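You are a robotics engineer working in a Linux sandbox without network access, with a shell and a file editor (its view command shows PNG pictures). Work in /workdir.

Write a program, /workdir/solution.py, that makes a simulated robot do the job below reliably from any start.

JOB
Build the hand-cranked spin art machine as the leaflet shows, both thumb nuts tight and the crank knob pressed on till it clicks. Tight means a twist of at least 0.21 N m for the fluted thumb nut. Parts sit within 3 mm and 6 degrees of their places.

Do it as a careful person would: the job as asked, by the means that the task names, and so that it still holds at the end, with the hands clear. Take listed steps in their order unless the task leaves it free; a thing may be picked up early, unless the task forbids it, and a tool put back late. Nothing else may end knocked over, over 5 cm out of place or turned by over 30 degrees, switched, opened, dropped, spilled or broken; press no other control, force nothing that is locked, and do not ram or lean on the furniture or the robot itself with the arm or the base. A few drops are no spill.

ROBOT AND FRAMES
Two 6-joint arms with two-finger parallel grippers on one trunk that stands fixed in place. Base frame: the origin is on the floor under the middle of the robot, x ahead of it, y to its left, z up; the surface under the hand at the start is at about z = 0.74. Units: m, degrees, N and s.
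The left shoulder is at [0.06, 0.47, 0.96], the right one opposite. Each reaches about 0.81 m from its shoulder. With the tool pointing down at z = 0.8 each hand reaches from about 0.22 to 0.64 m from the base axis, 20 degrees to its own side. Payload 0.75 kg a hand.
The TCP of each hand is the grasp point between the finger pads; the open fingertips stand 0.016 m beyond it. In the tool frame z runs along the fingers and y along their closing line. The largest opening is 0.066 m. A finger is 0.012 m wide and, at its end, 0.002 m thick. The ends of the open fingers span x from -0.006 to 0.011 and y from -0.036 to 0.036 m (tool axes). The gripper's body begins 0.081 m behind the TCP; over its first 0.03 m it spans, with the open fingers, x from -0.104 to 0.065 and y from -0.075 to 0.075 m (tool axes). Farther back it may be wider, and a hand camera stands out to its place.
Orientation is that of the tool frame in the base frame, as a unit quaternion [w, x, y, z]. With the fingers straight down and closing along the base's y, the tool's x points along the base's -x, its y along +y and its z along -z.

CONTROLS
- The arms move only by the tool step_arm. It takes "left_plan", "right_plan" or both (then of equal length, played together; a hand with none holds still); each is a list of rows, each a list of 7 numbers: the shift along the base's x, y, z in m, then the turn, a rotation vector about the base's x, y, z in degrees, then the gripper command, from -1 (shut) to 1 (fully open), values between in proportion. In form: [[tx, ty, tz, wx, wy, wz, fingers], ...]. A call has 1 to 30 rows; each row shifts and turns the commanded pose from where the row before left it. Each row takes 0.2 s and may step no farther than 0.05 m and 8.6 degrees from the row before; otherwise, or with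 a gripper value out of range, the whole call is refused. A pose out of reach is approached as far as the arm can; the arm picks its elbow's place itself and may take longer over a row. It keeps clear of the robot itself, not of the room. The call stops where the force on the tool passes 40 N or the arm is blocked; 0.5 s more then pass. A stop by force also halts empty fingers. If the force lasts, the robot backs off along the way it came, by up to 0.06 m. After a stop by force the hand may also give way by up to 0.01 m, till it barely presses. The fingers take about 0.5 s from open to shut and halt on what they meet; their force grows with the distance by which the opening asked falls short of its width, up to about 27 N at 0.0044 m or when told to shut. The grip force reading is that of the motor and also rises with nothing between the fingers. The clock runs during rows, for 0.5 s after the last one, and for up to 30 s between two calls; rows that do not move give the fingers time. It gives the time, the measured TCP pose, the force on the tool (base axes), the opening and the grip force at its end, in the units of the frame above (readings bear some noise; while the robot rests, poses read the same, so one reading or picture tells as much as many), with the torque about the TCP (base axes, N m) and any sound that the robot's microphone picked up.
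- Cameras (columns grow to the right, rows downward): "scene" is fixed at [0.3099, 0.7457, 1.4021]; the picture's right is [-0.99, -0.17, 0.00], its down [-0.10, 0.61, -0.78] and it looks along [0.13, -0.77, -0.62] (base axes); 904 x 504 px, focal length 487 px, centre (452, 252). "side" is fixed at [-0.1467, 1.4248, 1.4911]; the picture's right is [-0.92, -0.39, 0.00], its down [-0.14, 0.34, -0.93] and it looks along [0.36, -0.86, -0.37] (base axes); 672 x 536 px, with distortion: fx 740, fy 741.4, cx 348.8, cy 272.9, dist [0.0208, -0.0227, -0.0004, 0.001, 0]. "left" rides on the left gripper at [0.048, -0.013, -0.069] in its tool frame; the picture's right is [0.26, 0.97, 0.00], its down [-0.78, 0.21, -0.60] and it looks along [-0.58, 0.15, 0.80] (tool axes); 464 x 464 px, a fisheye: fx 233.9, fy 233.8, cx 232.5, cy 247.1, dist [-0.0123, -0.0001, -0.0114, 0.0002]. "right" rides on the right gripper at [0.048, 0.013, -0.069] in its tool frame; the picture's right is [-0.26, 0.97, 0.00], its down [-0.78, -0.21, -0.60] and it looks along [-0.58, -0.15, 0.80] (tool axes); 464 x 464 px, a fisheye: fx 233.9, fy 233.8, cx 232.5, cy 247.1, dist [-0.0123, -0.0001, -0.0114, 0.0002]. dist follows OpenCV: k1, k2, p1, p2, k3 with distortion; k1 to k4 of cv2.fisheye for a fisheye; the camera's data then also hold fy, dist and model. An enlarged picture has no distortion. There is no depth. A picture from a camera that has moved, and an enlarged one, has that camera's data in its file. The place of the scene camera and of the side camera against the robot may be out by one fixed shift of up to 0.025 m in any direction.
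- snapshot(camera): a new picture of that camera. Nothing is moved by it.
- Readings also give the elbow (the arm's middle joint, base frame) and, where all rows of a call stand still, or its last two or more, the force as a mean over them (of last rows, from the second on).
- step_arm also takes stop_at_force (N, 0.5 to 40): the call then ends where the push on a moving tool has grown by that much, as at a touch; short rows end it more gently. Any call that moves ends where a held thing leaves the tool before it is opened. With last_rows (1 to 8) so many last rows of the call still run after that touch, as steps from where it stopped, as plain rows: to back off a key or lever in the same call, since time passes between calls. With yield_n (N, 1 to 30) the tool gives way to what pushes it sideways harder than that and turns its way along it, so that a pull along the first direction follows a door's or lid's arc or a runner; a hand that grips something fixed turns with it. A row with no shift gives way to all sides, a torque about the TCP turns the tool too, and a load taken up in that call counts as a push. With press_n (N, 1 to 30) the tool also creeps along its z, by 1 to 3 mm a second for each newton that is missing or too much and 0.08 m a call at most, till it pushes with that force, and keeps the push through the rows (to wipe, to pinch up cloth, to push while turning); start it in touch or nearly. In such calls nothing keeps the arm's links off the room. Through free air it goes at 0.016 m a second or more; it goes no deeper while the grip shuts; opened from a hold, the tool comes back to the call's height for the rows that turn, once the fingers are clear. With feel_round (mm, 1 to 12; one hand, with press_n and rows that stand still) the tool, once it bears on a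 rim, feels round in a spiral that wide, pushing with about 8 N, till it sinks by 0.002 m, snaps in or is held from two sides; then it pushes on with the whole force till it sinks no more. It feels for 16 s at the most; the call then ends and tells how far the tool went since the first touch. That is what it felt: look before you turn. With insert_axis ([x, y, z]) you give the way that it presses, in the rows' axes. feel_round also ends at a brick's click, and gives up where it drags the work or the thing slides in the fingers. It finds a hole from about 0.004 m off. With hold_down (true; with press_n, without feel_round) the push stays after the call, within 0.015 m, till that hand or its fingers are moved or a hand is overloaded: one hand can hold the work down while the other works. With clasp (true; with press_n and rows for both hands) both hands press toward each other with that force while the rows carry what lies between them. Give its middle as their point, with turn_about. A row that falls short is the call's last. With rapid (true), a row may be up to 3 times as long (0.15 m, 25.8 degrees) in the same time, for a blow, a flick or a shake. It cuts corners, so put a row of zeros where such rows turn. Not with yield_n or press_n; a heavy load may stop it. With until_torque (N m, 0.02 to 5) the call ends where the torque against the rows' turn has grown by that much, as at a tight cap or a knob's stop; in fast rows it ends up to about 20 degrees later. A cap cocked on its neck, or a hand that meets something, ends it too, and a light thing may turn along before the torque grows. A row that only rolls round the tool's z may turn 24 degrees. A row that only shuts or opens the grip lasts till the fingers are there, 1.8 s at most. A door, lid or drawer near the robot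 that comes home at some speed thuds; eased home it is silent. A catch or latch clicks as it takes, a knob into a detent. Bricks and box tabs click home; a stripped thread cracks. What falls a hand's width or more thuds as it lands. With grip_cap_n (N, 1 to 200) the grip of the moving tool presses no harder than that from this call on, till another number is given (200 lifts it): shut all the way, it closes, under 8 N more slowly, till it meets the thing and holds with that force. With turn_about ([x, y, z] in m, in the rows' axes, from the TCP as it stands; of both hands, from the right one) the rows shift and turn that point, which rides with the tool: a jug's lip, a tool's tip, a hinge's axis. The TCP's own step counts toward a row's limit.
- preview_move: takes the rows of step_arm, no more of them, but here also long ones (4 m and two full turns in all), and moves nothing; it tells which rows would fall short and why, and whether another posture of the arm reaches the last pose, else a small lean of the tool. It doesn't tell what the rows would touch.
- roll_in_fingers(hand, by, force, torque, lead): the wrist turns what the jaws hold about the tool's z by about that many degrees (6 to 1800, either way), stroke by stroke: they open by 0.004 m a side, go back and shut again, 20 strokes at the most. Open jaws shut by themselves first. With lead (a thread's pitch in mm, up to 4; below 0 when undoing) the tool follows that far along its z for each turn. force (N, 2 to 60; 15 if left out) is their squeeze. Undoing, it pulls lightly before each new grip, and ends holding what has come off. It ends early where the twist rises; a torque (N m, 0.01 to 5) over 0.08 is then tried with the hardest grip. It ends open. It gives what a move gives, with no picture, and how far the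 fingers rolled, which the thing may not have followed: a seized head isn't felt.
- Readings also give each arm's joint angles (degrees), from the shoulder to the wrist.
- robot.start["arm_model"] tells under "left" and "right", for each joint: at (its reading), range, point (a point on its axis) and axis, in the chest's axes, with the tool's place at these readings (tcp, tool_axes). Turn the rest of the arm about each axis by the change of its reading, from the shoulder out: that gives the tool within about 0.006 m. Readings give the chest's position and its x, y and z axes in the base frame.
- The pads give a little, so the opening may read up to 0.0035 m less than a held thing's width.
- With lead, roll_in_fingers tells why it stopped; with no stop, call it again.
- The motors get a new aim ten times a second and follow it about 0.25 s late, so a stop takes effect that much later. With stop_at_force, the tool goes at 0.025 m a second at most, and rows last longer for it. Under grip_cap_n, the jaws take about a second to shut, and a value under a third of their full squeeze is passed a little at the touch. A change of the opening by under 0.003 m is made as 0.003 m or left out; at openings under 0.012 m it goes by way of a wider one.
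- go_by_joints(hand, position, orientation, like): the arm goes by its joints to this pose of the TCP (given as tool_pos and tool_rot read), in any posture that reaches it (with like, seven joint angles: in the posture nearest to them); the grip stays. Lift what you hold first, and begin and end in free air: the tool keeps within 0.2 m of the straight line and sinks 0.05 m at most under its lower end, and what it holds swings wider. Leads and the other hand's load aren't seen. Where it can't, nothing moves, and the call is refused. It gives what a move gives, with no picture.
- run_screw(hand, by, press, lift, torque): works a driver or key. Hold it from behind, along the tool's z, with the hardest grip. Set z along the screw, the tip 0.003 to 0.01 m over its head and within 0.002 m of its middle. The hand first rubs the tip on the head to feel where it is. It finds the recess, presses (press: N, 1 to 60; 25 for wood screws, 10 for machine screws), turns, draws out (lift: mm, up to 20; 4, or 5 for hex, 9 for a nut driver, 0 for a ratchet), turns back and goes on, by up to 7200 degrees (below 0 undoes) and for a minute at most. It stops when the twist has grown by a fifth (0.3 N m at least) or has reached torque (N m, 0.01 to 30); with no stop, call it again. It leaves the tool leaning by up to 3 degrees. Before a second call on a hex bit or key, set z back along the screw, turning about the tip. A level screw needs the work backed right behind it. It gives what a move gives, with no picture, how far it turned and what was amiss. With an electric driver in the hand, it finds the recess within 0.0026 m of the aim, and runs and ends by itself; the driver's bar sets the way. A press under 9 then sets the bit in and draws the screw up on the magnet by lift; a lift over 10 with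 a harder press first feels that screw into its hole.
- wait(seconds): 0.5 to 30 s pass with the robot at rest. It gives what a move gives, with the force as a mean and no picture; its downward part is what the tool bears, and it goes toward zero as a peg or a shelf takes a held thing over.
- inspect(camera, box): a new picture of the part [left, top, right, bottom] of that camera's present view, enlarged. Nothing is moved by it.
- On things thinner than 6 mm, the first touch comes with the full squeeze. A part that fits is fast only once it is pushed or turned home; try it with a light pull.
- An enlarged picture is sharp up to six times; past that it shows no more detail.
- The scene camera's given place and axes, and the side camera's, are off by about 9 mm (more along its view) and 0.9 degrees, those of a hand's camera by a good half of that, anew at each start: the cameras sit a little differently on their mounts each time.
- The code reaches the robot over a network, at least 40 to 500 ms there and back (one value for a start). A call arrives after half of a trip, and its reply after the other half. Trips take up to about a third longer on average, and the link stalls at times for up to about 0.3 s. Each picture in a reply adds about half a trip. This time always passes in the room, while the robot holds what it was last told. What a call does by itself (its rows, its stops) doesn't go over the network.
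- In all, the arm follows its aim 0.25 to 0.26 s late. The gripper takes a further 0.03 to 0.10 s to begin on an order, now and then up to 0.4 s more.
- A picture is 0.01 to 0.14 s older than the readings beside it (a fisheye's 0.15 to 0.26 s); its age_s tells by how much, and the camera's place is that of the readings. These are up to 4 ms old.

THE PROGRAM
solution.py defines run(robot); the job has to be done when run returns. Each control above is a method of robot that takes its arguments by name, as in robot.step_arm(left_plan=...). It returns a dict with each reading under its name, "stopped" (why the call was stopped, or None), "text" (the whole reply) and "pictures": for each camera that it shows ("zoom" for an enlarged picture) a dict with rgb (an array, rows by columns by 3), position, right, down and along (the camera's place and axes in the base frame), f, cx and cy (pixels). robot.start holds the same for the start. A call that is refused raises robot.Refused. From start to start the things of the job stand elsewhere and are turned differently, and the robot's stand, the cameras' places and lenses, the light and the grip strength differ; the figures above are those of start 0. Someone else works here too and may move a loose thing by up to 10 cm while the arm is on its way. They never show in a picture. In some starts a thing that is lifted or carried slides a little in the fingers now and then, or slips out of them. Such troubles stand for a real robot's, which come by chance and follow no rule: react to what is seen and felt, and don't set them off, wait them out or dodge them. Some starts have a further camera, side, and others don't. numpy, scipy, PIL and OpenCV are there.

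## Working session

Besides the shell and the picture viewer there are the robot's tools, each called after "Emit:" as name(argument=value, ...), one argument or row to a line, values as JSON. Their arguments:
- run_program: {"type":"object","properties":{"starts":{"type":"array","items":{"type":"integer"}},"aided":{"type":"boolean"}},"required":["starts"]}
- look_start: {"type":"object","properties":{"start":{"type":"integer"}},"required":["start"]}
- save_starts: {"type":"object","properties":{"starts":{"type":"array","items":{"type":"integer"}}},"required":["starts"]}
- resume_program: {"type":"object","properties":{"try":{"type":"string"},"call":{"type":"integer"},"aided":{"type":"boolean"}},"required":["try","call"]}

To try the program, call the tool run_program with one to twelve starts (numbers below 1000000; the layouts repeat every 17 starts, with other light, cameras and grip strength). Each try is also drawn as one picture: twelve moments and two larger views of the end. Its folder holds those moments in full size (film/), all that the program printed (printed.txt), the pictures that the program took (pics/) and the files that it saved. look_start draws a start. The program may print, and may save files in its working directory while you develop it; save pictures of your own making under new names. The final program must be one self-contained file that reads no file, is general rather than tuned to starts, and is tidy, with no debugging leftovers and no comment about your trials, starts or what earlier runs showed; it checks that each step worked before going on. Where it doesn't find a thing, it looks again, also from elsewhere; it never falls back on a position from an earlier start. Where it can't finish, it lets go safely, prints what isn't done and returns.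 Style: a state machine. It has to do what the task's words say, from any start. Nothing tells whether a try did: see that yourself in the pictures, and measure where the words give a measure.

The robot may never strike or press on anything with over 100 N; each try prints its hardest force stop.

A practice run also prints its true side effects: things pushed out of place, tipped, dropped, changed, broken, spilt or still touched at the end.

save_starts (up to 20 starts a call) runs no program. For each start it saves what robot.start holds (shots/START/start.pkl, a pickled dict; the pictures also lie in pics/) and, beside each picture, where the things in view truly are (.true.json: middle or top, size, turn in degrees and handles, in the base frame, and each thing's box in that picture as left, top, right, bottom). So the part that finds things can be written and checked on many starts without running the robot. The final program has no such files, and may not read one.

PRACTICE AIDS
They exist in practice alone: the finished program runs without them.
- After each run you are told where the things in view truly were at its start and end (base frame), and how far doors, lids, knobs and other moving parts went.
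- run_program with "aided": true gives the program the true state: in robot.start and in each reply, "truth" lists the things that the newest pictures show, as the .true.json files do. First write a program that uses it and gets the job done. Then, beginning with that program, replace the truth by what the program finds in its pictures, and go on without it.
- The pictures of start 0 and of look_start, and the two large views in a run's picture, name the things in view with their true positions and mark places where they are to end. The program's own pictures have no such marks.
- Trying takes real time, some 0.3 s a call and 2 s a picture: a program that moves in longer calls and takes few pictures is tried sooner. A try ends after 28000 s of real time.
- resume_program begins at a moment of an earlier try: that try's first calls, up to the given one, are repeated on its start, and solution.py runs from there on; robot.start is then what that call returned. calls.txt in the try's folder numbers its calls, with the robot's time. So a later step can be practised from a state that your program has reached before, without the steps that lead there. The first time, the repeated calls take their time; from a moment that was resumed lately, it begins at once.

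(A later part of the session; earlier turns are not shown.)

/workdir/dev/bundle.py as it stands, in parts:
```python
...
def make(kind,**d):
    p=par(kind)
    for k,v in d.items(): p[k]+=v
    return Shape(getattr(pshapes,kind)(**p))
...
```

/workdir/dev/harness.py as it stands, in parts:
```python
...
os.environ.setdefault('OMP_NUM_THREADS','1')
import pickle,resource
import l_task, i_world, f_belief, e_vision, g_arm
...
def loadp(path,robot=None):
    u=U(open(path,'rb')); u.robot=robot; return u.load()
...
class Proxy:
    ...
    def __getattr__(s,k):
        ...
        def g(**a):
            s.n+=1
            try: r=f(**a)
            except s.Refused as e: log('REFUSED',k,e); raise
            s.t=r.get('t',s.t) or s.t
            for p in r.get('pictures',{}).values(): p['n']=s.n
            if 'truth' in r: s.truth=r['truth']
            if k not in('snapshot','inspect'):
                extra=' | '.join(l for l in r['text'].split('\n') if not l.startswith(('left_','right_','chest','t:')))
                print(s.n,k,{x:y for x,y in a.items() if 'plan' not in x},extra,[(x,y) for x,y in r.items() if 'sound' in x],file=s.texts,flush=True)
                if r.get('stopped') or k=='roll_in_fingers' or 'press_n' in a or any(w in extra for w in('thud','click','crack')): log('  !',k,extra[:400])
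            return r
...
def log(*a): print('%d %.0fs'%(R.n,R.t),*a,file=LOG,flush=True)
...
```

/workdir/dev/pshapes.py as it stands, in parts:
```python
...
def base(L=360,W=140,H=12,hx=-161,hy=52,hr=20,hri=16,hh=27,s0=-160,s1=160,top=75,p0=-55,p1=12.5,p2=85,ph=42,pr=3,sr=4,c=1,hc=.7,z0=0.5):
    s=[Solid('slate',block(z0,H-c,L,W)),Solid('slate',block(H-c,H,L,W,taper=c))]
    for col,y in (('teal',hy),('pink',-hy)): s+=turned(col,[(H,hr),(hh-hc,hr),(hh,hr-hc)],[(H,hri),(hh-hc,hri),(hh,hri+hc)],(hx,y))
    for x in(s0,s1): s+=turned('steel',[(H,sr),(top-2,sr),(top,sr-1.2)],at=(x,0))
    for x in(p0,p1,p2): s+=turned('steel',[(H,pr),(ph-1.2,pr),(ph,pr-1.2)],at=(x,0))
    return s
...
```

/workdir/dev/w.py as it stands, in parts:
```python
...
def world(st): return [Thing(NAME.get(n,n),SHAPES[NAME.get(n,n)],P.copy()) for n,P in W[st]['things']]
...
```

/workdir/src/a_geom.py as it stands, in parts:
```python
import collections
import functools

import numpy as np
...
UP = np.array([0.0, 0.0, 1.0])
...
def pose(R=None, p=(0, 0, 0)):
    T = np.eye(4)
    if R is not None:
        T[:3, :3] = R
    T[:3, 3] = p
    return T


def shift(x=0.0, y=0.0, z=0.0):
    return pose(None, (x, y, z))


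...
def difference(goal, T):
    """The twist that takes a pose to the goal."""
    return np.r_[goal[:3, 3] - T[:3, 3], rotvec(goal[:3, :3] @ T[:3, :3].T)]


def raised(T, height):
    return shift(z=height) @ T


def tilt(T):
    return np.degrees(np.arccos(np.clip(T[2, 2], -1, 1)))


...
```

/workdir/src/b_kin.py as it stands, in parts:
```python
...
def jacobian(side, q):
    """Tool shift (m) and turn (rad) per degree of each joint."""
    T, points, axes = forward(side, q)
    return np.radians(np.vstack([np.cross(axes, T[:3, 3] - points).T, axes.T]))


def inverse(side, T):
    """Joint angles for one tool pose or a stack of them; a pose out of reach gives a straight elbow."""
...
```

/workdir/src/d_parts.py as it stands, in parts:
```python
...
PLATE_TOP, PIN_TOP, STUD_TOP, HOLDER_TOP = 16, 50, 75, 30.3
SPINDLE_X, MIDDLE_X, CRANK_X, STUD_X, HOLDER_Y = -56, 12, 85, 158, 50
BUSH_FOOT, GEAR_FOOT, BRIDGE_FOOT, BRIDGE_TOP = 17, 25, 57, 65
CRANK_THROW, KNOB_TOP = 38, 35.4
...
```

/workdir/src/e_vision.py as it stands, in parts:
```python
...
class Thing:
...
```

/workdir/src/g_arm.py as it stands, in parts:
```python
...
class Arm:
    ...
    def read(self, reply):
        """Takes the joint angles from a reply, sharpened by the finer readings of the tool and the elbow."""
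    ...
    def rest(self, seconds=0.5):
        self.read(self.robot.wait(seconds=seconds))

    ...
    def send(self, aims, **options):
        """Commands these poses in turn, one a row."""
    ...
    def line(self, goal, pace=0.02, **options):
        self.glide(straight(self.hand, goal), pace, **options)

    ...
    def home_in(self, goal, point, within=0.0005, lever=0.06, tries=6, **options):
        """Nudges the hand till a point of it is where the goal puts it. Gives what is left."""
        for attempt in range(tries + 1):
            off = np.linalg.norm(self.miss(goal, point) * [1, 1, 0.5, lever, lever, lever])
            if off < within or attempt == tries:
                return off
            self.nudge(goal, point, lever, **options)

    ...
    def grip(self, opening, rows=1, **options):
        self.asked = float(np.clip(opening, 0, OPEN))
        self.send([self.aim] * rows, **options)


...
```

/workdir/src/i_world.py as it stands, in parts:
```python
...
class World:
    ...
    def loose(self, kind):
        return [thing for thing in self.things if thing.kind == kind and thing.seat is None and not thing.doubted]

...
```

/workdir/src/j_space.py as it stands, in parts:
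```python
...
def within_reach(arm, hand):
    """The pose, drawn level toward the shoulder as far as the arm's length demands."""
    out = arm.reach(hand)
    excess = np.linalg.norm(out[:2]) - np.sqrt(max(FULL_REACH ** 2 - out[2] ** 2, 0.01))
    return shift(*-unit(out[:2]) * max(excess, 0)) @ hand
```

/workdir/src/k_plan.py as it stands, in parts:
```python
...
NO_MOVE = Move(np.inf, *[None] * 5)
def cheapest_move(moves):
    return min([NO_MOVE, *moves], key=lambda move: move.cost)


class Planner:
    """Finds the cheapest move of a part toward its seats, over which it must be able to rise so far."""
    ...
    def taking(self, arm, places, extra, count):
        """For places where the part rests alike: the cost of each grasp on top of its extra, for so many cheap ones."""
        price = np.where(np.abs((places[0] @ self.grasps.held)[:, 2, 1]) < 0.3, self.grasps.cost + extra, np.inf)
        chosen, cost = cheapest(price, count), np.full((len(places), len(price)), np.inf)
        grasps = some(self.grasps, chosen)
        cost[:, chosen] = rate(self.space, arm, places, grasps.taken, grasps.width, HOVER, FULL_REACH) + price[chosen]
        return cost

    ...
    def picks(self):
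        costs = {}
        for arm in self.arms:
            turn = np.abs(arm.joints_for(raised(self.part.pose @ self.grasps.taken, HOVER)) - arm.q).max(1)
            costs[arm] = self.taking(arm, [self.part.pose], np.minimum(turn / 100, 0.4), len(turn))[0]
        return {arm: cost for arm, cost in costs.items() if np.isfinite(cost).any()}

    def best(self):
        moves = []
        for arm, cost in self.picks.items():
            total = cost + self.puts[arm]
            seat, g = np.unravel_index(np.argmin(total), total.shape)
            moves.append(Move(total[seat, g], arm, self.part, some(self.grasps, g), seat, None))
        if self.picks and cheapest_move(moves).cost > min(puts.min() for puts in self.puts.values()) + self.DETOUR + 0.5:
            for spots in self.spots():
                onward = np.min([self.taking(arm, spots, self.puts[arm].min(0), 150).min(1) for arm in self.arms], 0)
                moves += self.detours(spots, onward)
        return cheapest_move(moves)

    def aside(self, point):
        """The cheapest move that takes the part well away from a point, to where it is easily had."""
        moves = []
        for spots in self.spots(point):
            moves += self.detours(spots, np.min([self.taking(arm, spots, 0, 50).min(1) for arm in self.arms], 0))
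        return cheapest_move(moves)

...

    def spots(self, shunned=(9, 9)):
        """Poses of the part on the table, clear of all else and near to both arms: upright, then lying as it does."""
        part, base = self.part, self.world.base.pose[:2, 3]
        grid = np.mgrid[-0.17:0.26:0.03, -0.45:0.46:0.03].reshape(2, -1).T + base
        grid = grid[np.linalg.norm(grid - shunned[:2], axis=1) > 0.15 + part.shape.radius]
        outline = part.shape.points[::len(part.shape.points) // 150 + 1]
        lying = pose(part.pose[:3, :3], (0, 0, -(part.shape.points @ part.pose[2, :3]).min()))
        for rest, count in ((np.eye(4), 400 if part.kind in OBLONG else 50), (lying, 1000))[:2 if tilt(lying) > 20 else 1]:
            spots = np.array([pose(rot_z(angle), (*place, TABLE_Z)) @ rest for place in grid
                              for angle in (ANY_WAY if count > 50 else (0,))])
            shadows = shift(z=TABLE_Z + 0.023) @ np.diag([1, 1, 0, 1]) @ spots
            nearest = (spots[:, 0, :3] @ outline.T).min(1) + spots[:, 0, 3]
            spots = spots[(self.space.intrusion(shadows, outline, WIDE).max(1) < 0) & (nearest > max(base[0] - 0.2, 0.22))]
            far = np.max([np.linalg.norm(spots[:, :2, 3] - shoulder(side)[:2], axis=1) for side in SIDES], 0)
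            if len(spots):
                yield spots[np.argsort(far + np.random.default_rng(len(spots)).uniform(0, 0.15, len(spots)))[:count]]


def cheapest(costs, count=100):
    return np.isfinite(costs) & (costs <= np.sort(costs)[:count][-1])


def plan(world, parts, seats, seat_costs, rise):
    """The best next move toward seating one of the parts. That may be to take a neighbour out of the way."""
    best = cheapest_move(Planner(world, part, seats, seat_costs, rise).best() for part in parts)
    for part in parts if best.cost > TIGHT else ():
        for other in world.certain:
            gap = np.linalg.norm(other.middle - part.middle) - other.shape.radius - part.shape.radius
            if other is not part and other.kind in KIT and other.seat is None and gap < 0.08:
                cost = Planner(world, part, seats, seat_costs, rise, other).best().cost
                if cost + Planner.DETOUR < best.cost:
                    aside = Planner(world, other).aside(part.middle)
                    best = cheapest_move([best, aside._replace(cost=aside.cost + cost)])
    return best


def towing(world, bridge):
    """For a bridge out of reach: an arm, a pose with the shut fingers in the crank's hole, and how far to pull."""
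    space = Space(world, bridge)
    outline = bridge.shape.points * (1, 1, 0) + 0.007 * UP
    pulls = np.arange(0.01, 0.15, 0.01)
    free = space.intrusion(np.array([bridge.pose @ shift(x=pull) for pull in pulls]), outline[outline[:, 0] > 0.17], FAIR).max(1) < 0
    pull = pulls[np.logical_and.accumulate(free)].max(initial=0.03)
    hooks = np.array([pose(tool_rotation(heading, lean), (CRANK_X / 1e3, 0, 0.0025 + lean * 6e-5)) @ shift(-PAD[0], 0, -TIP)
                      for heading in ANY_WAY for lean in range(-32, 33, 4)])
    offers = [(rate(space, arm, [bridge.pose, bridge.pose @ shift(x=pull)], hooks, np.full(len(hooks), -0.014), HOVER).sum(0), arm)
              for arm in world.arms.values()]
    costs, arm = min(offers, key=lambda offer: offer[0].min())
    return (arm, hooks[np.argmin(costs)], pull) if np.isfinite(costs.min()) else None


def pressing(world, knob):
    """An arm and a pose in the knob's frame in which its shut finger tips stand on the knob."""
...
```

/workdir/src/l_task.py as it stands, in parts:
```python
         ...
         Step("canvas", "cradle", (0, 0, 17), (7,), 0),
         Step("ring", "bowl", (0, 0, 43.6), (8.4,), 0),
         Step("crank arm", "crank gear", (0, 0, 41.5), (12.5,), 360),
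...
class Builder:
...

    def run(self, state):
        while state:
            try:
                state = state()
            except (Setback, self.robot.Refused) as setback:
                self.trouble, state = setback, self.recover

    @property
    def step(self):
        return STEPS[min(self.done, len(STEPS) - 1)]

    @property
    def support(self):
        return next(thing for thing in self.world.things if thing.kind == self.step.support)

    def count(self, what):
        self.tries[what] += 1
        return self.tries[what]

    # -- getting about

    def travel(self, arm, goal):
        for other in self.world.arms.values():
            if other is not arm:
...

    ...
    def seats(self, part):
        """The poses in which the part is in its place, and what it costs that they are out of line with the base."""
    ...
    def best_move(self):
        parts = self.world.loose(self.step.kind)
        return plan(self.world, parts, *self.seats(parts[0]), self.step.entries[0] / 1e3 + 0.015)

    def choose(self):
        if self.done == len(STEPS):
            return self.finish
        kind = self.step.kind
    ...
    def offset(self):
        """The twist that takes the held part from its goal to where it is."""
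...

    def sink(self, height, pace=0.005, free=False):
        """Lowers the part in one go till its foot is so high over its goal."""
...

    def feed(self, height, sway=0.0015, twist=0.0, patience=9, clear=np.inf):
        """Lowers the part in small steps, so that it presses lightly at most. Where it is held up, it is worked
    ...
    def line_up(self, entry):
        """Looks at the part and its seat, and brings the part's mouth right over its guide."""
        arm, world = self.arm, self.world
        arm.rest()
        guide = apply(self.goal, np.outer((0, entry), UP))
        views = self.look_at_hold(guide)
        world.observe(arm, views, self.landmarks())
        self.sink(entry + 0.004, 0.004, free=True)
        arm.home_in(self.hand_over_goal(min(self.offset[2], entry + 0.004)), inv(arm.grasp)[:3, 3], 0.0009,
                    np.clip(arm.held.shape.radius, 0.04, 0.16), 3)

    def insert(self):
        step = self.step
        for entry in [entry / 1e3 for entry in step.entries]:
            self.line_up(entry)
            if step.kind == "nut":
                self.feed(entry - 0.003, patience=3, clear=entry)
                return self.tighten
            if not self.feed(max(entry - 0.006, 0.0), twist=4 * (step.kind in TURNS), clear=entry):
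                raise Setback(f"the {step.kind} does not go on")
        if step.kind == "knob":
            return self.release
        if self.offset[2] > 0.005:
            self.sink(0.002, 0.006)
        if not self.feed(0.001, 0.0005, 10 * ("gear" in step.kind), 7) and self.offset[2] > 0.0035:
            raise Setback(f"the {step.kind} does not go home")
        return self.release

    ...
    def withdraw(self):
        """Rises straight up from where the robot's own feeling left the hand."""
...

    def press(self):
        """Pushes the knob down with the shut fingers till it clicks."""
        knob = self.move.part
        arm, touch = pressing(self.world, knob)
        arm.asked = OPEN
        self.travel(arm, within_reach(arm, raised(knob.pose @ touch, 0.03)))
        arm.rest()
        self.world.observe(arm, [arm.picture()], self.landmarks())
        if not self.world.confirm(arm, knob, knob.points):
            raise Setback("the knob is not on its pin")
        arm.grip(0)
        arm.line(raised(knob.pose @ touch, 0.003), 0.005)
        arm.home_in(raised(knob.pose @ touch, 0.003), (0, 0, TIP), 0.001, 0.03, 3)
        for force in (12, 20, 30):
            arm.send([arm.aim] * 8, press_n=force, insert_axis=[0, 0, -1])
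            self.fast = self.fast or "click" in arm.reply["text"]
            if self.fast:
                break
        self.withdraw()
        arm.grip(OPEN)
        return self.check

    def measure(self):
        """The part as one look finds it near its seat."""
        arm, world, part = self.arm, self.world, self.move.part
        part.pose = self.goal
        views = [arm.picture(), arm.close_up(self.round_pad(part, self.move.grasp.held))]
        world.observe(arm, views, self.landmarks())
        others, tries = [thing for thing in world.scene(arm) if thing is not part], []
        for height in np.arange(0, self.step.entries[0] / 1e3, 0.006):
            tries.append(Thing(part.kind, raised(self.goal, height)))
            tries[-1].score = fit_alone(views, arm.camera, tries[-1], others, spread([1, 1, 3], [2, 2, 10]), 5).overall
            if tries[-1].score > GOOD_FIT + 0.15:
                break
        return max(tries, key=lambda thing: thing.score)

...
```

```bash
cd /workdir; python3 - <<'E'
p='src/k_plan.py'; s=open(p).read()
s=s.replace('''    def best(self):
        moves = []''','''    @property
    def trouble(self):
        """The cost of the easiest grasp."""
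        return min([np.inf, *(cost.min() for cost in self.picks.values())])

    def best(self):
        moves = []''')
s=s.replace('''def towing(world, bridge):''','''def clearing(world):
    """A move that takes a loose part out of a corner which the bowl and the bottles are about to make."""
    later = copy.copy(world)
    later.things = world.things + [Thing(kind, world.base.pose @ shift(*np.array(at) / 1e3)) for kind, at in (
        ("teal bottle", (-STUD_X, HOLDER_Y, PLATE_TOP)), ("pink bottle", (-STUD_X, -HOLDER_Y, PLATE_TOP)),
        ("bowl", (SPINDLE_X, 0, BRIDGE_TOP)), ("ring", (SPINDLE_X, 0, BRIDGE_TOP + RING_FOOT)))]
    tower = later.things[-1].middle
    for kind in ("knob", "crank arm", "canvas", "cradle"):
        for part in world.loose(kind):
            if np.linalg.norm((part.middle - tower)[:2]) < 0.25:
                now = Planner(world, part)
                if Planner(later, part).trouble > max(now.trouble + 1, 2.5):
                    yield now.aside(tower, 0.25)


def towing(world, bridge):''')
s=s.replace('''    def aside(self, point):''','''    def aside(self, point, distance):''').replace('''for spots in self.spots(point):''','''for spots in self.spots(point, distance):''')
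s=s.replace('''def spots(self, shunned=(9, 9)):''','''def spots(self, shunned=UP, distance=0.0):''').replace('''axis=1) > 0.15 + part.shape.radius]''','''axis=1) > distance]''')
s=s.replace('''aside(part.middle)''','''aside(part.middle, 0.15 + other.shape.radius)''')
open(p,'w').write(s)
p='src/a_geom.py'; s=open(p).read()
s=s.replace("import collections\n","import collections\nimport copy\n"); open(p,'w').write(s)
p='src/d_parts.py'; s=open(p).read()
s=s.replace("BUSH_FOOT, GEAR_FOOT, BRIDGE_FOOT, BRIDGE_TOP = 17, 25, 57, 65","BUSH_FOOT, GEAR_FOOT, BRIDGE_FOOT, BRIDGE_TOP, RING_FOOT = 17, 25, 57, 65, 43.6"); open(p,'w').write(s)
p='src/l_task.py'; s=open(p).read()
s=s.replace('(0, 0, 43.6)','(0, 0, RING_FOOT)')
s=s.replace('''        parts = self.world.loose(self.step.kind)
        return plan(self.world, parts, *self.seats(parts[0]), self.step.entries[0] / 1e3 + 0.015)
''','''        parts = self.world.loose(self.step.kind)
        move = cheapest_move(clearing(self.world) if self.step.kind == "teal bottle" else ())
        if move is NO_MOVE:
            move = plan(self.world, parts, *self.seats(parts[0]), self.step.entries[0] / 1e3 + 0.015)
        return move
''')
open(p,'w').write(s)
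E
cat > dev/t40.py <<'E'
from harness import *
import harness
harness.log=lambda *a:print(*a); 
B,name=loadp('/workdir/runs/022_start11/ck/410.pkl'); B.done=11
t=time.time(); m=B.best_move(); print(time.time()-t, m.part.kind, tilt(m.spot))
E
cd dev; python3 t40.py; cat > ctl.json <<'E'
{"resume":{"11":["018_start11",410],"5":["018_start5",455],"1":["018_start1",465]},"setbacks":2,"searches":2,"nonuts":1,"exec":"B.done=17"}
E
```

```text
  plan 2.4 right teal bottle [ 571.8 -412.2] lean 0 spot [279.9 -38.5] cpu 2.0
1.9646227359771729 teal bottle 0.0
```

Emit:
resume_program(
  try="018_start11",
  call=410,
)

```text
start 11: the program ran to its end; ended at 714 s after 138 calls; force stops 0; side effects: none; picture: runs/023_start11/film.png
truly, at the start (base frame, m): spin art base middle [0.384, 0.05, 0.777], turned -90.0 degrees; brass bush middle [0.283, 0.197, 0.744], turned 15.0 degrees; brass bush middle [0.212, 0.079, 0.744], turned -7.0 degrees; brass bush middle [0.272, 0.075, 0.744], turned -125.0 degrees; crank gear middle [0.546, -0.234, 0.767], turned -84.0 degrees; double gear middle [0.397, -0.319, 0.755], turned -89.0 degrees; spindle gear middle [0.482, -0.413, 0.775], turned 108.0 degrees; spacer pillar middle [0.225, 0.022, 0.76], turned 27.0 degrees; spacer pillar middle [0.347, -0.228, 0.76], turned -146.0 degrees; bridge bar middle [0.543, 0.051, 0.75], turned -89.0 degrees; spin paint bottle middle [0.234, -0.479, 0.784], turned -9.0 degrees; spin paint bottle middle [0.563, -0.414, 0.784], turned 140.0 degrees; splash bowl middle [0.327, 0.381, 0.766], turned -87.0 degrees; canvas cradle middle [0.356, -0.505, 0.752], turned 21.0 degrees; mini canvas middle [0.275, -0.339, 0.748], turned 44.0 degrees; guard ring middle [0.558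, 0.433, 0.748], turned 66.0 degrees
truly, at the end (base frame, m): spin art base middle [0.384, 0.05, 0.777], turned -90.0 degrees; brass bush middle [0.384, 0.107, 0.761], turned 132.0 degrees; crank gear middle [0.384, -0.035, 0.792], turned -91.0 degrees; double gear middle [0.384, 0.038, 0.78], turned -38.0 degrees; spindle gear middle [0.384, 0.106, 0.8], turned 95.0 degrees; spacer pillar middle [0.384, 0.208, 0.777], turned 86.0 degrees; spacer pillar middle [0.384, -0.108, 0.777], turned -145.0 degrees; bridge bar middle [0.385, 0.05, 0.808], turned -90.0 degrees; spin paint bottle middle [0.234, -0.479, 0.784], turned -9.0 degrees; spin paint bottle middle [0.563, -0.414, 0.784], turned 140.0 degrees; splash bowl middle [0.327, 0.381, 0.766], turned -87.0 degrees; canvas cradle middle [0.356, -0.505, 0.752], turned 21.0 degrees; mini canvas middle [0.275, -0.339, 0.748], turned 44.0 degrees; guard ring middle [0.558, 0.433, 0.748], turned 66.0 degrees; crank arm middle [0.384, -0.052, 0.821], turned -90.0 degrees; fluted thumb nut middle [0.213, -0.033, 0.75], turned 155.0 degrees
```

```bash
cd /workdir; grep -v "   home\|  obs\|APPROACH\|TAKE\|CARRY\|INSERT\|RELEASE" runs/023_start11/log.txt | sed 's/  */ /g' | sed -n '14,$p'| cut -c1-330
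```

```text
439 555s CHOOSE 17 crank arm
439 555s plan 2.8 left crank arm [489.4 135.2] lean 20 seat cpu 1.9
443 565s plan 2.0 left crank arm [489.8 136. ] lean 14 seat cpu 0.3
459 587s hold True 77 moved(tool) [ 1.5 -0.1 -0.9 -0.1 1. 3.6] open 26.4
463 592s hold True 81 moved(tool) [-0.1 0. 0.1 -0.5 -0.3 0.1] open 26.4
464 594s sink to 16.5 [-1.9 0.5 11.7 0.4 0.3 -0. ]
469 599s feed to 6.5 True (-0.3 0.5|9.8)(0.0 0.0|9.4)(-0.2 0.0|7.9)(0.3 0.6|6.0) [ 0.1 -0.4 0.1] F [ 8.7 -11.3 0.2]
470 600s sink to 2.0 [ 0.6 -0.9 4.5 -0.3 -0.2 0.1]
477 608s feed to 1.0 True (0.1 -0.2|4.3)(0.2 -0.2|4.1)(0.4 0.1|2.9)(0.4 0.1|2.7)(0.2 0.2|2.5)(0.1 0.0|2.3)(0.1 -0.2|1.4) [-0.1 -0.1 -0. ] F [-9.4 11.9 1. ]
479 612s CHECK 17 crank arm
482 613s alone crank arm 92 [ 0.1 -0.6 0. 0.6 0.3 0.3]
482 613s CHOOSE 18 knob
482 613s plan 5.5 left knob [220.2 153.2] lean 32 seat cpu 1.7
487 624s plan 8.0 left knob [251.5 167.4] lean 15 spot [548. 82.3] cpu 1.7
504 644s hold True 92 moved(tool) [ 0.1 -0.3 -1. -0. 0.8 -1.3] open 20.9
506 654s SET_DOWN 18 knob
509 655s hold True 95 moved(tool) [ 0. -0. 0. -0. 0. 0.1] open 20.9
510 657s sink to 5.0 [-1.7 1.1 2.5 0.2 0.1 -0.1]
511 658s feed to 0.0 True (-0.7 0.7|0.5) [ 0.1 -0.4 -0.1] F [ 12. -12.6 6.5]
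517 664s CHOOSE 18 knob
517 664s plan 3.7 left knob [551.1 83. ] lean 42 seat cpu 1.7
521 671s plan 3.3 left knob [551.4 83.1] lean 42 seat cpu 1.7
532 685s hold True 93 moved(tool) [ 0. -0.3 0. 0.1 -1.3 -0.3] open 22.0
536 692s hold True 85 moved(tool) [-0.1 0.1 0.1 -0. 0. 0.1] open 22.0
537 696s sink to 22.1 [-1.1 1.5 18.8 0.4 0.3 -0.1]
541 700s feed to 12.1 True (-0.6 -0.3|17.3)(0.0 0.5|14.4)(0.6 0.2|12.3) [ 0.3 -0.4 0. ] F [-0.9 3.6 2.2]
543 704s PRESS 18 knob
548 714s SETBACK the knob is not on its pin
548 714s END done 18 real 265 cpu 25 rss 244
```

```bash
cd /workdir; W=150 python3 dev/lg.py 023_start11 533 550; cd dev; python3 fv.py 023_start11 536:hold 548 2>&1 | tail -3; cat > t40.py <<'E'
from harness import *
import harness
harness.log=lambda *a:print(*a); 
for f in ('022_start11/ck/410','022_start11/ck/477'):
  B,name=loadp('/workdir/runs/%s.pkl'%f); W=B.world; k=W.loose('knob')[0]; print(k.pose, k.middle)
  later=copy.copy(W); later.things=W.things+[Thing(kind, W.base.pose @ shift(*np.array(at) / 1e3)) for kind, at in (("teal bottle", (-STUD_X, HOLDER_Y, PLATE_TOP)), ("pink bottle", (-STUD_X, -HOLDER_Y, PLATE_TOP)),("bowl", (SPINDLE_X, 0, BRIDGE_TOP)), ("ring", (SPINDLE_X, 0, BRIDGE_TOP + RING_FOOT)))]
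  print(Planner(W,k).trouble,Planner(later,k).trouble); m=Planner(W,k).aside(later.things[-1].middle,.25); print(m.cost,m.spot)
E
python3 t40.py
```

```text
533 INSERT 18 knob
536 hold True 85 moved(tool) [-0.1 0.1 0.1 0 0 0.1] open 22.0
536 obs l d [0.3 0.1 0.3 0 0. -0.1] base:80 bridge:68 crank arm:88
537 sink to 22.1 [-1.1 1.5 18.8 0.4 0.3 -0.1]
538 home 0.8 in 1 [-0.7 -0.1 -0.9 -0.1 0.1 0 ]
541 feed to 12.1 True (-0.6 -0.3|17.3)(0.0 0.5|14.4)(0.6 0.2|12.3) [0.3 -0.4 0 ] F [-0.9 3.6 2.2]
541 RELEASE 18 knob
543 PRESS 18 knob
547 obs r d [-0.2 0 0.2 0 0 0 ] base:82 bridge:98 crank arm:75
548 obs r d [0. 0 0. 0 0. 0.] ~knob:68
548 SETBACK the knob is not on its pin
548 END done 18 real 265 cpu 25 rss 244
[[-0.4 -0.   0.9  0.2]
 [ 0.9 -0.   0.4  0.2]
 [-0.   1.   0.1  0.8]
 [ 0.   0.   0.   1. ]] [0.2 0.2 0.8]
1.859407138380807 6.0498771704668055
inf None
[[-0.4 -0.   0.9  0.2]
 [ 0.9 -0.   0.4  0.2]
 [-0.   1.   0.1  0.8]
 [ 0.   0.   0.   1. ]] [0.2 0.2 0.8]
1.8617241712943762 6.054037909856506
inf None
```

View /workdir/dev/m.png

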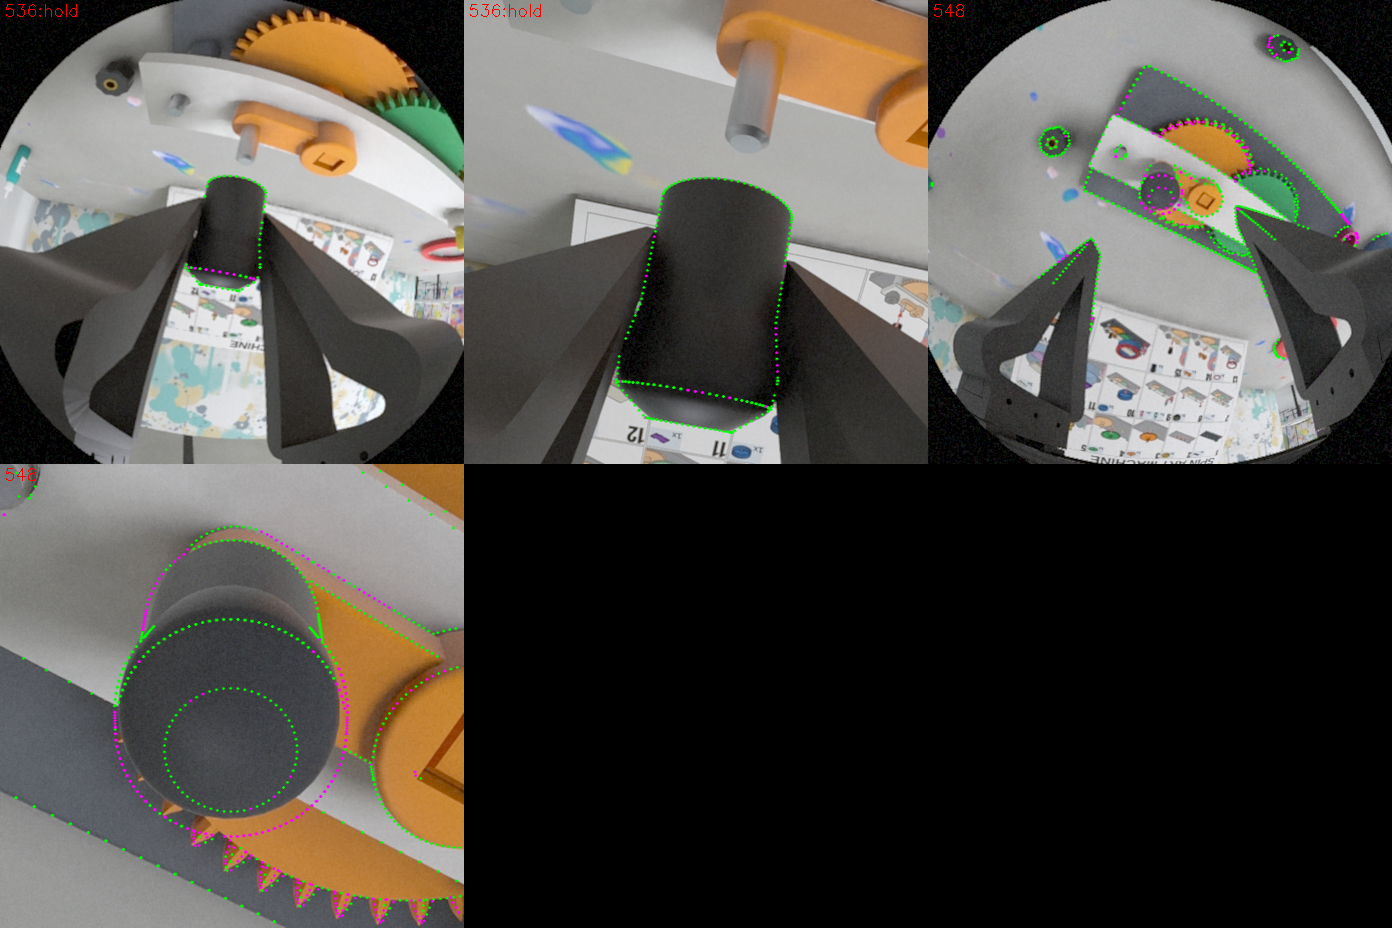

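```bash
cd /workdir; python3 - <<'E'
p='src/k_plan.py'; s=open(p).read()
s=s.replace('''        price = np.where(np.abs((places[0] @ self.grasps.held)[:, 2, 1]) < 0.3, self.grasps.cost + extra, np.inf)
        chosen, cost = cheapest(price, count), np.full((len(places), len(price)), np.inf)
''','''        _, across, along = (places[0] @ self.grasps.held)[:, 2, :3].T
        price = np.where((np.abs(across) < 0.3) & (along < -0.4), self.grasps.cost + extra, np.inf)
        chosen, cost = cheapest(price + 2 * along, count), np.full((len(places), len(price)), np.inf)
''')
open(p,'w').write(s)
p='src/l_task.py'; s=open(p).read()
s=s.replace('''        self.sink(entry + 0.004, 0.004, free=True)
''','''        for height in (entry + 0.008, entry + 0.004):
            if self.offset[2] > height + 0.0015:
                self.sink(height, 0.004, free=True)
''')
s=s.replace('''        if step.kind == "knob":
            return self.release
''','''        if step.kind == "knob":
            self.feed(0.004, 0.0, patience=2)
            return self.release
''')
a=s.index('    def press(self):'); b=s.index('    def measure(self):')
s=s[:a]+'''    def press(self):
        """Pushes the knob down with the shut fingers till it clicks."""
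        knob = self.move.part
        arm, touch = pressing(self.world, knob)
        arm.asked = OPEN
        self.travel(arm, within_reach(arm, raised(knob.pose @ touch, 0.03)))
        arm.rest()
        found = self.measure()
        if found.score < GOOD_FIT or np.linalg.norm(difference(found.pose, self.goal)[:2]) > 0.004:
            return self.check
        top = raised(pose(knob.pose[:3, :3], found.pose[:3, 3]) @ touch, 0.003)
        arm.grip(0)
        arm.line(raised(top, 0.005), 0.005)
        arm.line(top, 0.004)
        arm.home_in(top, (0, 0, TIP), 0.001, 0.03, 3)
        for force in (10, 20, 30):
            arm.send([arm.aim] * 8, press_n=force, insert_axis=[0, 0, -1])
            self.fast = self.fast or "click" in arm.reply["text"]
            if self.fast:
                break
        self.withdraw()
        arm.grip(OPEN)
        return self.check

'''+s[b:]
open(p,'w').write(s)
p='dev/harness.py'; s=open(p).read()
s=s.replace("""log('  !',k,extra[:400])""","""log('  !',k,re.sub(r"\\w+ joints allow[^|]*",'',extra)[:300],[(r[x+'_tool_pos'],r[x+'_force']) for x in SIDES if x+'_plan' in a])""").replace("import pickle,resource","import pickle,resource,re")
open(p,'w').write(s)
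E
cd dev; python3 t40.py | grep -v "^ *\[" ; cat > ctl.json <<'E'
{"resume":{"11":["018_start11",410],"5":["018_start5",455],"1":["018_start1",465]},"setbacks":2,"searches":2,"nonuts":1,"exec":"B.done=17"}
E
```

```text
1.859407138380807 6.0498771704668055
inf None
1.8617241712943762 6.054037909856506
inf None
```

Emit:
resume_program(
  try="018_start11",
  call=410,
)

```text
start 11: the program ran to its end; ended at 778 s after 199 calls; force stops 0; side effects: none; picture: runs/024_start11/film.png
truly, at the start (base frame, m): spin art base middle [0.384, 0.05, 0.777], turned -90.0 degrees; brass bush middle [0.283, 0.197, 0.744], turned 15.0 degrees; brass bush middle [0.212, 0.079, 0.744], turned -7.0 degrees; brass bush middle [0.272, 0.075, 0.744], turned -125.0 degrees; crank gear middle [0.546, -0.234, 0.767], turned -84.0 degrees; double gear middle [0.397, -0.319, 0.755], turned -89.0 degrees; spindle gear middle [0.482, -0.413, 0.775], turned 108.0 degrees; spacer pillar middle [0.225, 0.022, 0.76], turned 27.0 degrees; spacer pillar middle [0.347, -0.228, 0.76], turned -146.0 degrees; bridge bar middle [0.543, 0.051, 0.75], turned -89.0 degrees; spin paint bottle middle [0.234, -0.479, 0.784], turned -9.0 degrees; spin paint bottle middle [0.563, -0.414, 0.784], turned 140.0 degrees; splash bowl middle [0.327, 0.381, 0.766], turned -87.0 degrees; canvas cradle middle [0.356, -0.505, 0.752], turned 21.0 degrees; mini canvas middle [0.275, -0.339, 0.748], turned 44.0 degrees; guard ring middle [0.558, 0.433, 0.748], turned 66.0 degrees
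truly, at the end (base frame, m): spin art base middle [0.384, 0.05, 0.777], turned -90.0 degrees; brass bush middle [0.384, 0.107, 0.761], turned 132.0 degrees; crank gear middle [0.384, -0.035, 0.792], turned -88.0 degrees; double gear middle [0.384, 0.038, 0.78], turned -42.0 degrees; spindle gear middle [0.384, 0.106, 0.8], turned 106.0 degrees; spacer pillar middle [0.384, 0.208, 0.777], turned 86.0 degrees; spacer pillar middle [0.384, -0.108, 0.777], turned -145.0 degrees; bridge bar middle [0.384, 0.05, 0.808], turned -90.0 degrees; spin paint bottle middle [0.234, -0.479, 0.784], turned -9.0 degrees; spin paint bottle middle [0.563, -0.414, 0.784], turned 140.0 degrees; splash bowl middle [0.327, 0.381, 0.766], turned -87.0 degrees; canvas cradle middle [0.356, -0.505, 0.752], turned 21.0 degrees; mini canvas middle [0.275, -0.339, 0.748], turned 44.0 degrees; guard ring middle [0.558, 0.433, 0.748], turned 66.0 degrees; crank arm middle [0.372, -0.056, 0.82], turned -45.0 degrees; fluted thumb nut middle [0.213, -0.033, 0.75], turned 155.0 degrees
```

```bash
cd /workdir; grep -v "   home\|  obs\|APPROACH\|TAKE\|CARRY\|INSERT\|RELEASE" runs/024_start11/log.txt | sed 's/  */ /g' | sed -n '1,$p'| cut -c1-330
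```

```text
410 0s CHOOSE 17 crank arm
410 0s SCOUT 17 crank arm
415 521s square True 0.91 7.1 vs base -1.2
415 521s CHOOSE 17 crank arm
415 521s plan 0.8 left crank arm [526.8 277.7] lean 14 seat cpu 0.9
420 532s plan 0.4 left crank arm [527.1 277.7] lean 14 seat cpu 0.3
434 546s hold True 79 moved(tool) [-0.8 0. 0.8 0.3 -0.8 -0.4] open 26.4
438 552s hold True 66 moved(tool) [ 0. 0. -0. -0.1 0.1 -0.1] open 26.4
439 554s sink to 16.5 [-0.9 -0.1 17.7 0.1 -0.1 -0.1]
449 565s feed to 6.5 True (0.4 -0.5|17.0)(0.1 -0.4|15.3)(0.3 0.1|13.5)(-1.2 0.0|11.2)(0.6 -0.4|9.9)(-0.1 -0.1|7.6)(0.1 -0.4|7.5)(-0.5 0.8|4.9) [ 0.9 0.5 -0.5] F [-8. 10. 1.]
451 567s feed to 1.0 True (-0.0 -0.3|2.6)(-0.1 0.8|-0.0) [0.9 0.7 0. ] F [-11. 16.6 0.9]
453 571s CHECK 17 crank arm
456 572s alone crank arm 84 [ 0.3 0.2 -0.2 0.4 0.3 0.3]
456 572s CHOOSE 18 knob
456 572s plan 5.5 left knob [220.3 153.2] lean 32 seat cpu 1.4
460 579s plan 8.4 left knob [251.4 167.3] lean 15 spot [518.4 52. ] cpu 1.5
475 596s hold True 94 moved(tool) [-0.3 -0. -0.5 0. 0.3 0.2] open 20.9
477 606s SET_DOWN 18 knob
480 607s hold True 96 moved(tool) [-0. -0. 0.1 -0. -0. -0. ] open 20.9
481 609s sink to 5.0 [-1.1 0.3 3.5 0. 0.3 -0.2]
483 611s feed to 0.0 True (-0.6 -0.1|2.4)(-0.1 -0.3|0.7) [-0.2 -0.3 -0.3] F [ 3.1 -4.8 4.8]
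489 616s CHOOSE 18 knob
489 616s plan 3.8 left knob [522.6 52.1] lean 42 seat cpu 1.6
493 623s plan 3.2 left knob [519.7 52. ] lean 41 seat cpu 1.6
505 638s hold True 91 moved(tool) [-0.7 -0.2 0.6 0.1 -0.7 -0.4] open 21.8
509 644s hold True 88 moved(tool) [-0.1 0. 0.1 -0.1 -0.2 0.1] open 21.8
510 648s sink to 22.1 [ 0.1 -1.2 23.9 -0.6 -0.2 0.4]
518 657s feed to 12.1 True (-0.1 -0.7|20.7)(-0.0 0.0|19.0)(-0.4 1.1|16.6)(0.3 0.8|15.2)(0.4 1.1|12.8) [ 0.4 -0.1 0.3] F [-3.6 9.9 3.5]
523 662s feed to 4.0 True (0.2 -0.1|11.5)(-0.4 0.4|7.8)(-0.5 0.9|6.1)(0.6 0.5|5.9)(-0.7 -0.2|2.8) [0.1 0.2 0. ] F [-2.1 7.4 2.7]
525 666s PRESS 18 knob
530 676s alone knob 95 [-0.8 -0.5 3.4 1.4 -0.1 -0.1]
534 684s ! step_arm [([0.3875, -0.0764, 0.8708], [4.1, 5.7, 14.1])]
535 686s ! step_arm | heard: snap [([0.3893, -0.076, 0.8702], [1.9, 1.5, 23.4])]
536 688s ! step_arm [([0.3936, -0.0758, 0.8704], [-0.1, -2.9, 32.3])]
539 692s CHECK 18 knob
542 693s alone knob 95 [-0.6 -0.4 2.6 1.6 -0.3 -0. ]
546 698s alone knob 90 [-0.5 -0.7 2.2 1.5 -0.1 -0.1]
550 702s alone knob 83 [-0.8 -0. 2.5 1.3 -0.1 0. ]
550 702s SETBACK the knob is not in its seat
550 702s RECOVER 18 knob
553 706s CHOOSE 18 knob
553 706s plan 0.3 right knob [389.6 -71.6] lean 5 seat cpu 0.2
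557 710s plan 0.1 right knob [389.6 -71. ] lean 4 seat cpu 0.2
568 722s hold True 69 moved(tool) [-0.2 -0. -0.9 -0.1 1.7 0. ] open 20.5
572 727s hold True 77 moved(tool) [ 0.2 0.1 -0.6 -0.1 -1. 0. ] open 20.5
573 731s sink to 26.1 [-1. 0.5 25. -0.1 0. -0. ]
574 732s sink to 22.1 [-0.6 1.2 22.8 0.2 -0.1 0.1]
584 743s feed to 12.1 True (-0.0 0.6|19.0)(-0.1 0.6|17.9)(-0.1 0.5|17.5)(-0.6 -0.0|15.2)(-0.7 -0.2|13.3)(-0.4 0.1|13.3)(-0.4 0.0|11.6) [-0.4 0.3 0.2] F [-3.6 -3.9 3.5]
590 749s feed to 4.0 True (-0.1 0.6|10.6)(-0.1 0.3|9.5)(-0.4 0.2|8.1)(-0.5 -0.0|6.8)(-0.3 0.3|5.7)(-0.0 0.5|4.5) [-0.5 0.4 0.2] F [-3.9 -2.6 3.2]
592 753s PRESS 18 knob
596 756s alone knob 72 [ 0.1 -0.1 1.9 -0.2 -0.1 -0. ]
596 756s alone knob 72 [-0.2 -0.2 -2.7 0.3 -1. -0. ]
596 756s alone knob 71 [-0. -0.1 -9.6 0. -0.3 -0. ]
596 756s alone knob 43 [ 0.6 -0.5 -0.3 2. 1.3 0. ]
601 767s ! step_arm [([0.3925, -0.0745, 0.8702], [3.9, 4.8, 12.9])]
602 770s ! step_arm [([0.3961, -0.0719, 0.8707], [4.8, 5.0, 22.9])]
603 772s ! step_arm [([0.4035, -0.0679, 0.8708], [1.8, 1.0, 29.8])]
606 776s CHECK 18 knob
609 777s alone knob 77 [ 1.6 1.3 0.1 -1.5 1.8 0. ]
609 777s SETBACK the knob is not in its seat
609 777s END done 18 real 401 cpu 29 rss 175
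```

View /workdir/runs/024_start11/film.png

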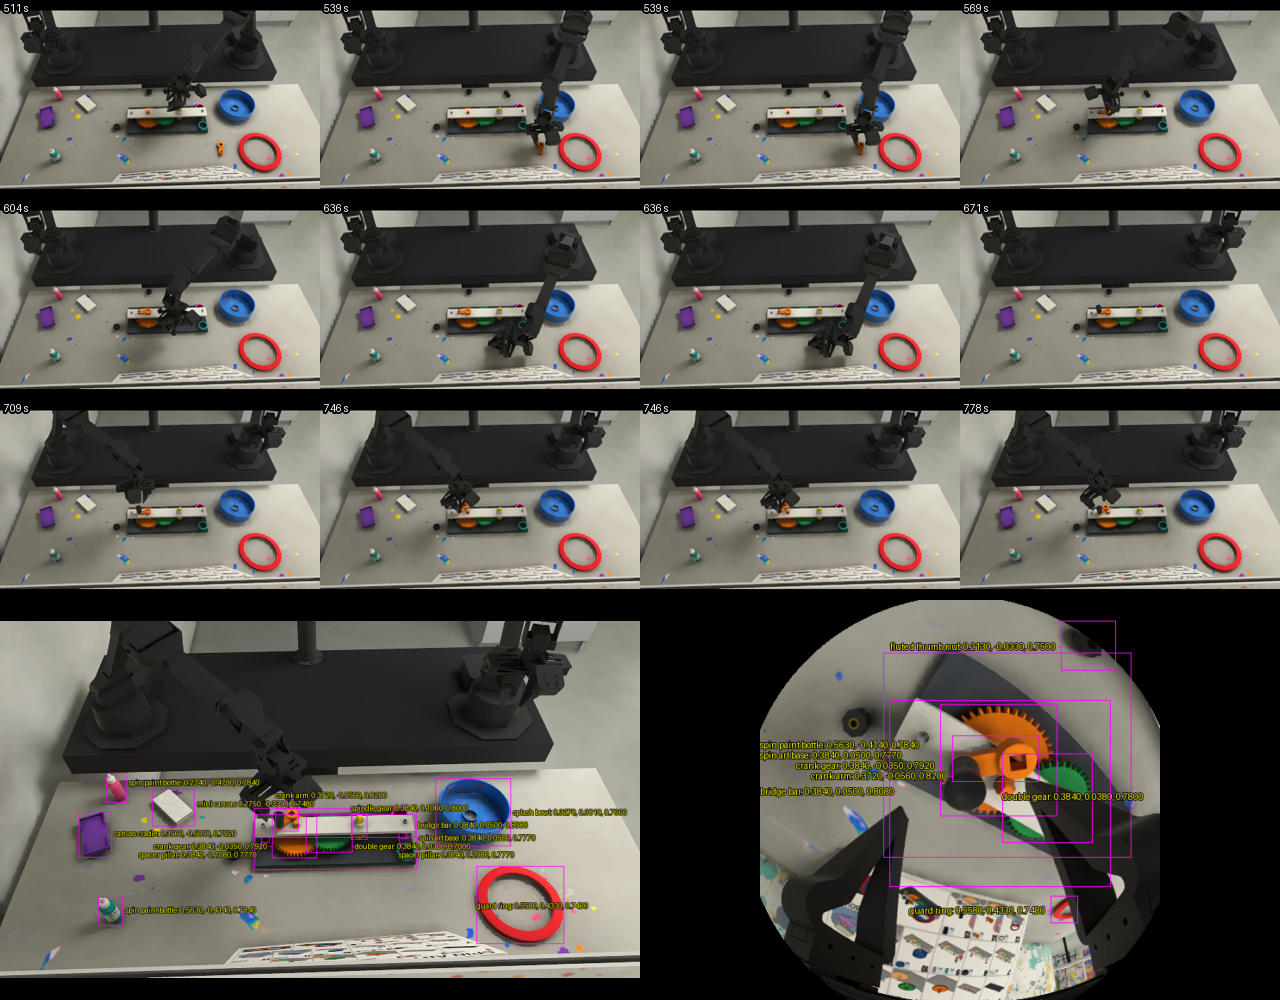

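```bash
cd /workdir/dev; cat > t41.py <<'E'
from harness import *
import glob
for pat in ('018_start1/','018_start5/','018_start11/','02[0-4]_start11/'):
    X=[];Y=[]
    for f in glob.glob('/workdir/runs/%sck/*.pkl'%pat):
        B,_=loadp(f); a=B.arm
        if a is None or a.held: continue
        w=np.r_[a.reply[a.side+'_force'],a.reply[a.side+'_moment']]
        J=jacobian(a.side,a.q)*180/np.pi
        X.append(inverse(a.side,a.aim)+a.sag(a.q)-a.q); Y.append(-J.T@w)
    X,Y=np.array(X),np.array(Y)
    print(pat,len(X),' '.join('%.2f(%.2f)'%(np.polyfit(X[:,j],Y[:,j],1)[0],np.corrcoef(X[:,j],Y[:,j])[0,1]) for j in range(6)))
E
python3 t41.py; grep -h "heard" ../runs/0[12]*/texts.txt | sed 's/.*heard/heard/' | sort | uniq -c
```

```text
018_start1/ 29 1.10(0.26) 2.01(0.83) 0.90(0.23) 0.17(0.20) 0.84(0.21) 0.07(0.40)
018_start5/ 31 0.93(0.24) 2.53(0.83) 2.72(0.60) -0.34(-0.39) 0.16(0.03) 0.00(0.03)
018_start11/ 29 -0.45(-0.13) 2.24(0.86) 1.72(0.50) -0.04(-0.05) 0.93(0.31) -0.00(-0.02)
02[0-4]_start11/ 70 0.12(0.03) 2.00(0.72) 0.46(0.15) 0.17(0.25) 0.77(0.29) -0.01(-0.10)
      1 heard: snap []
```

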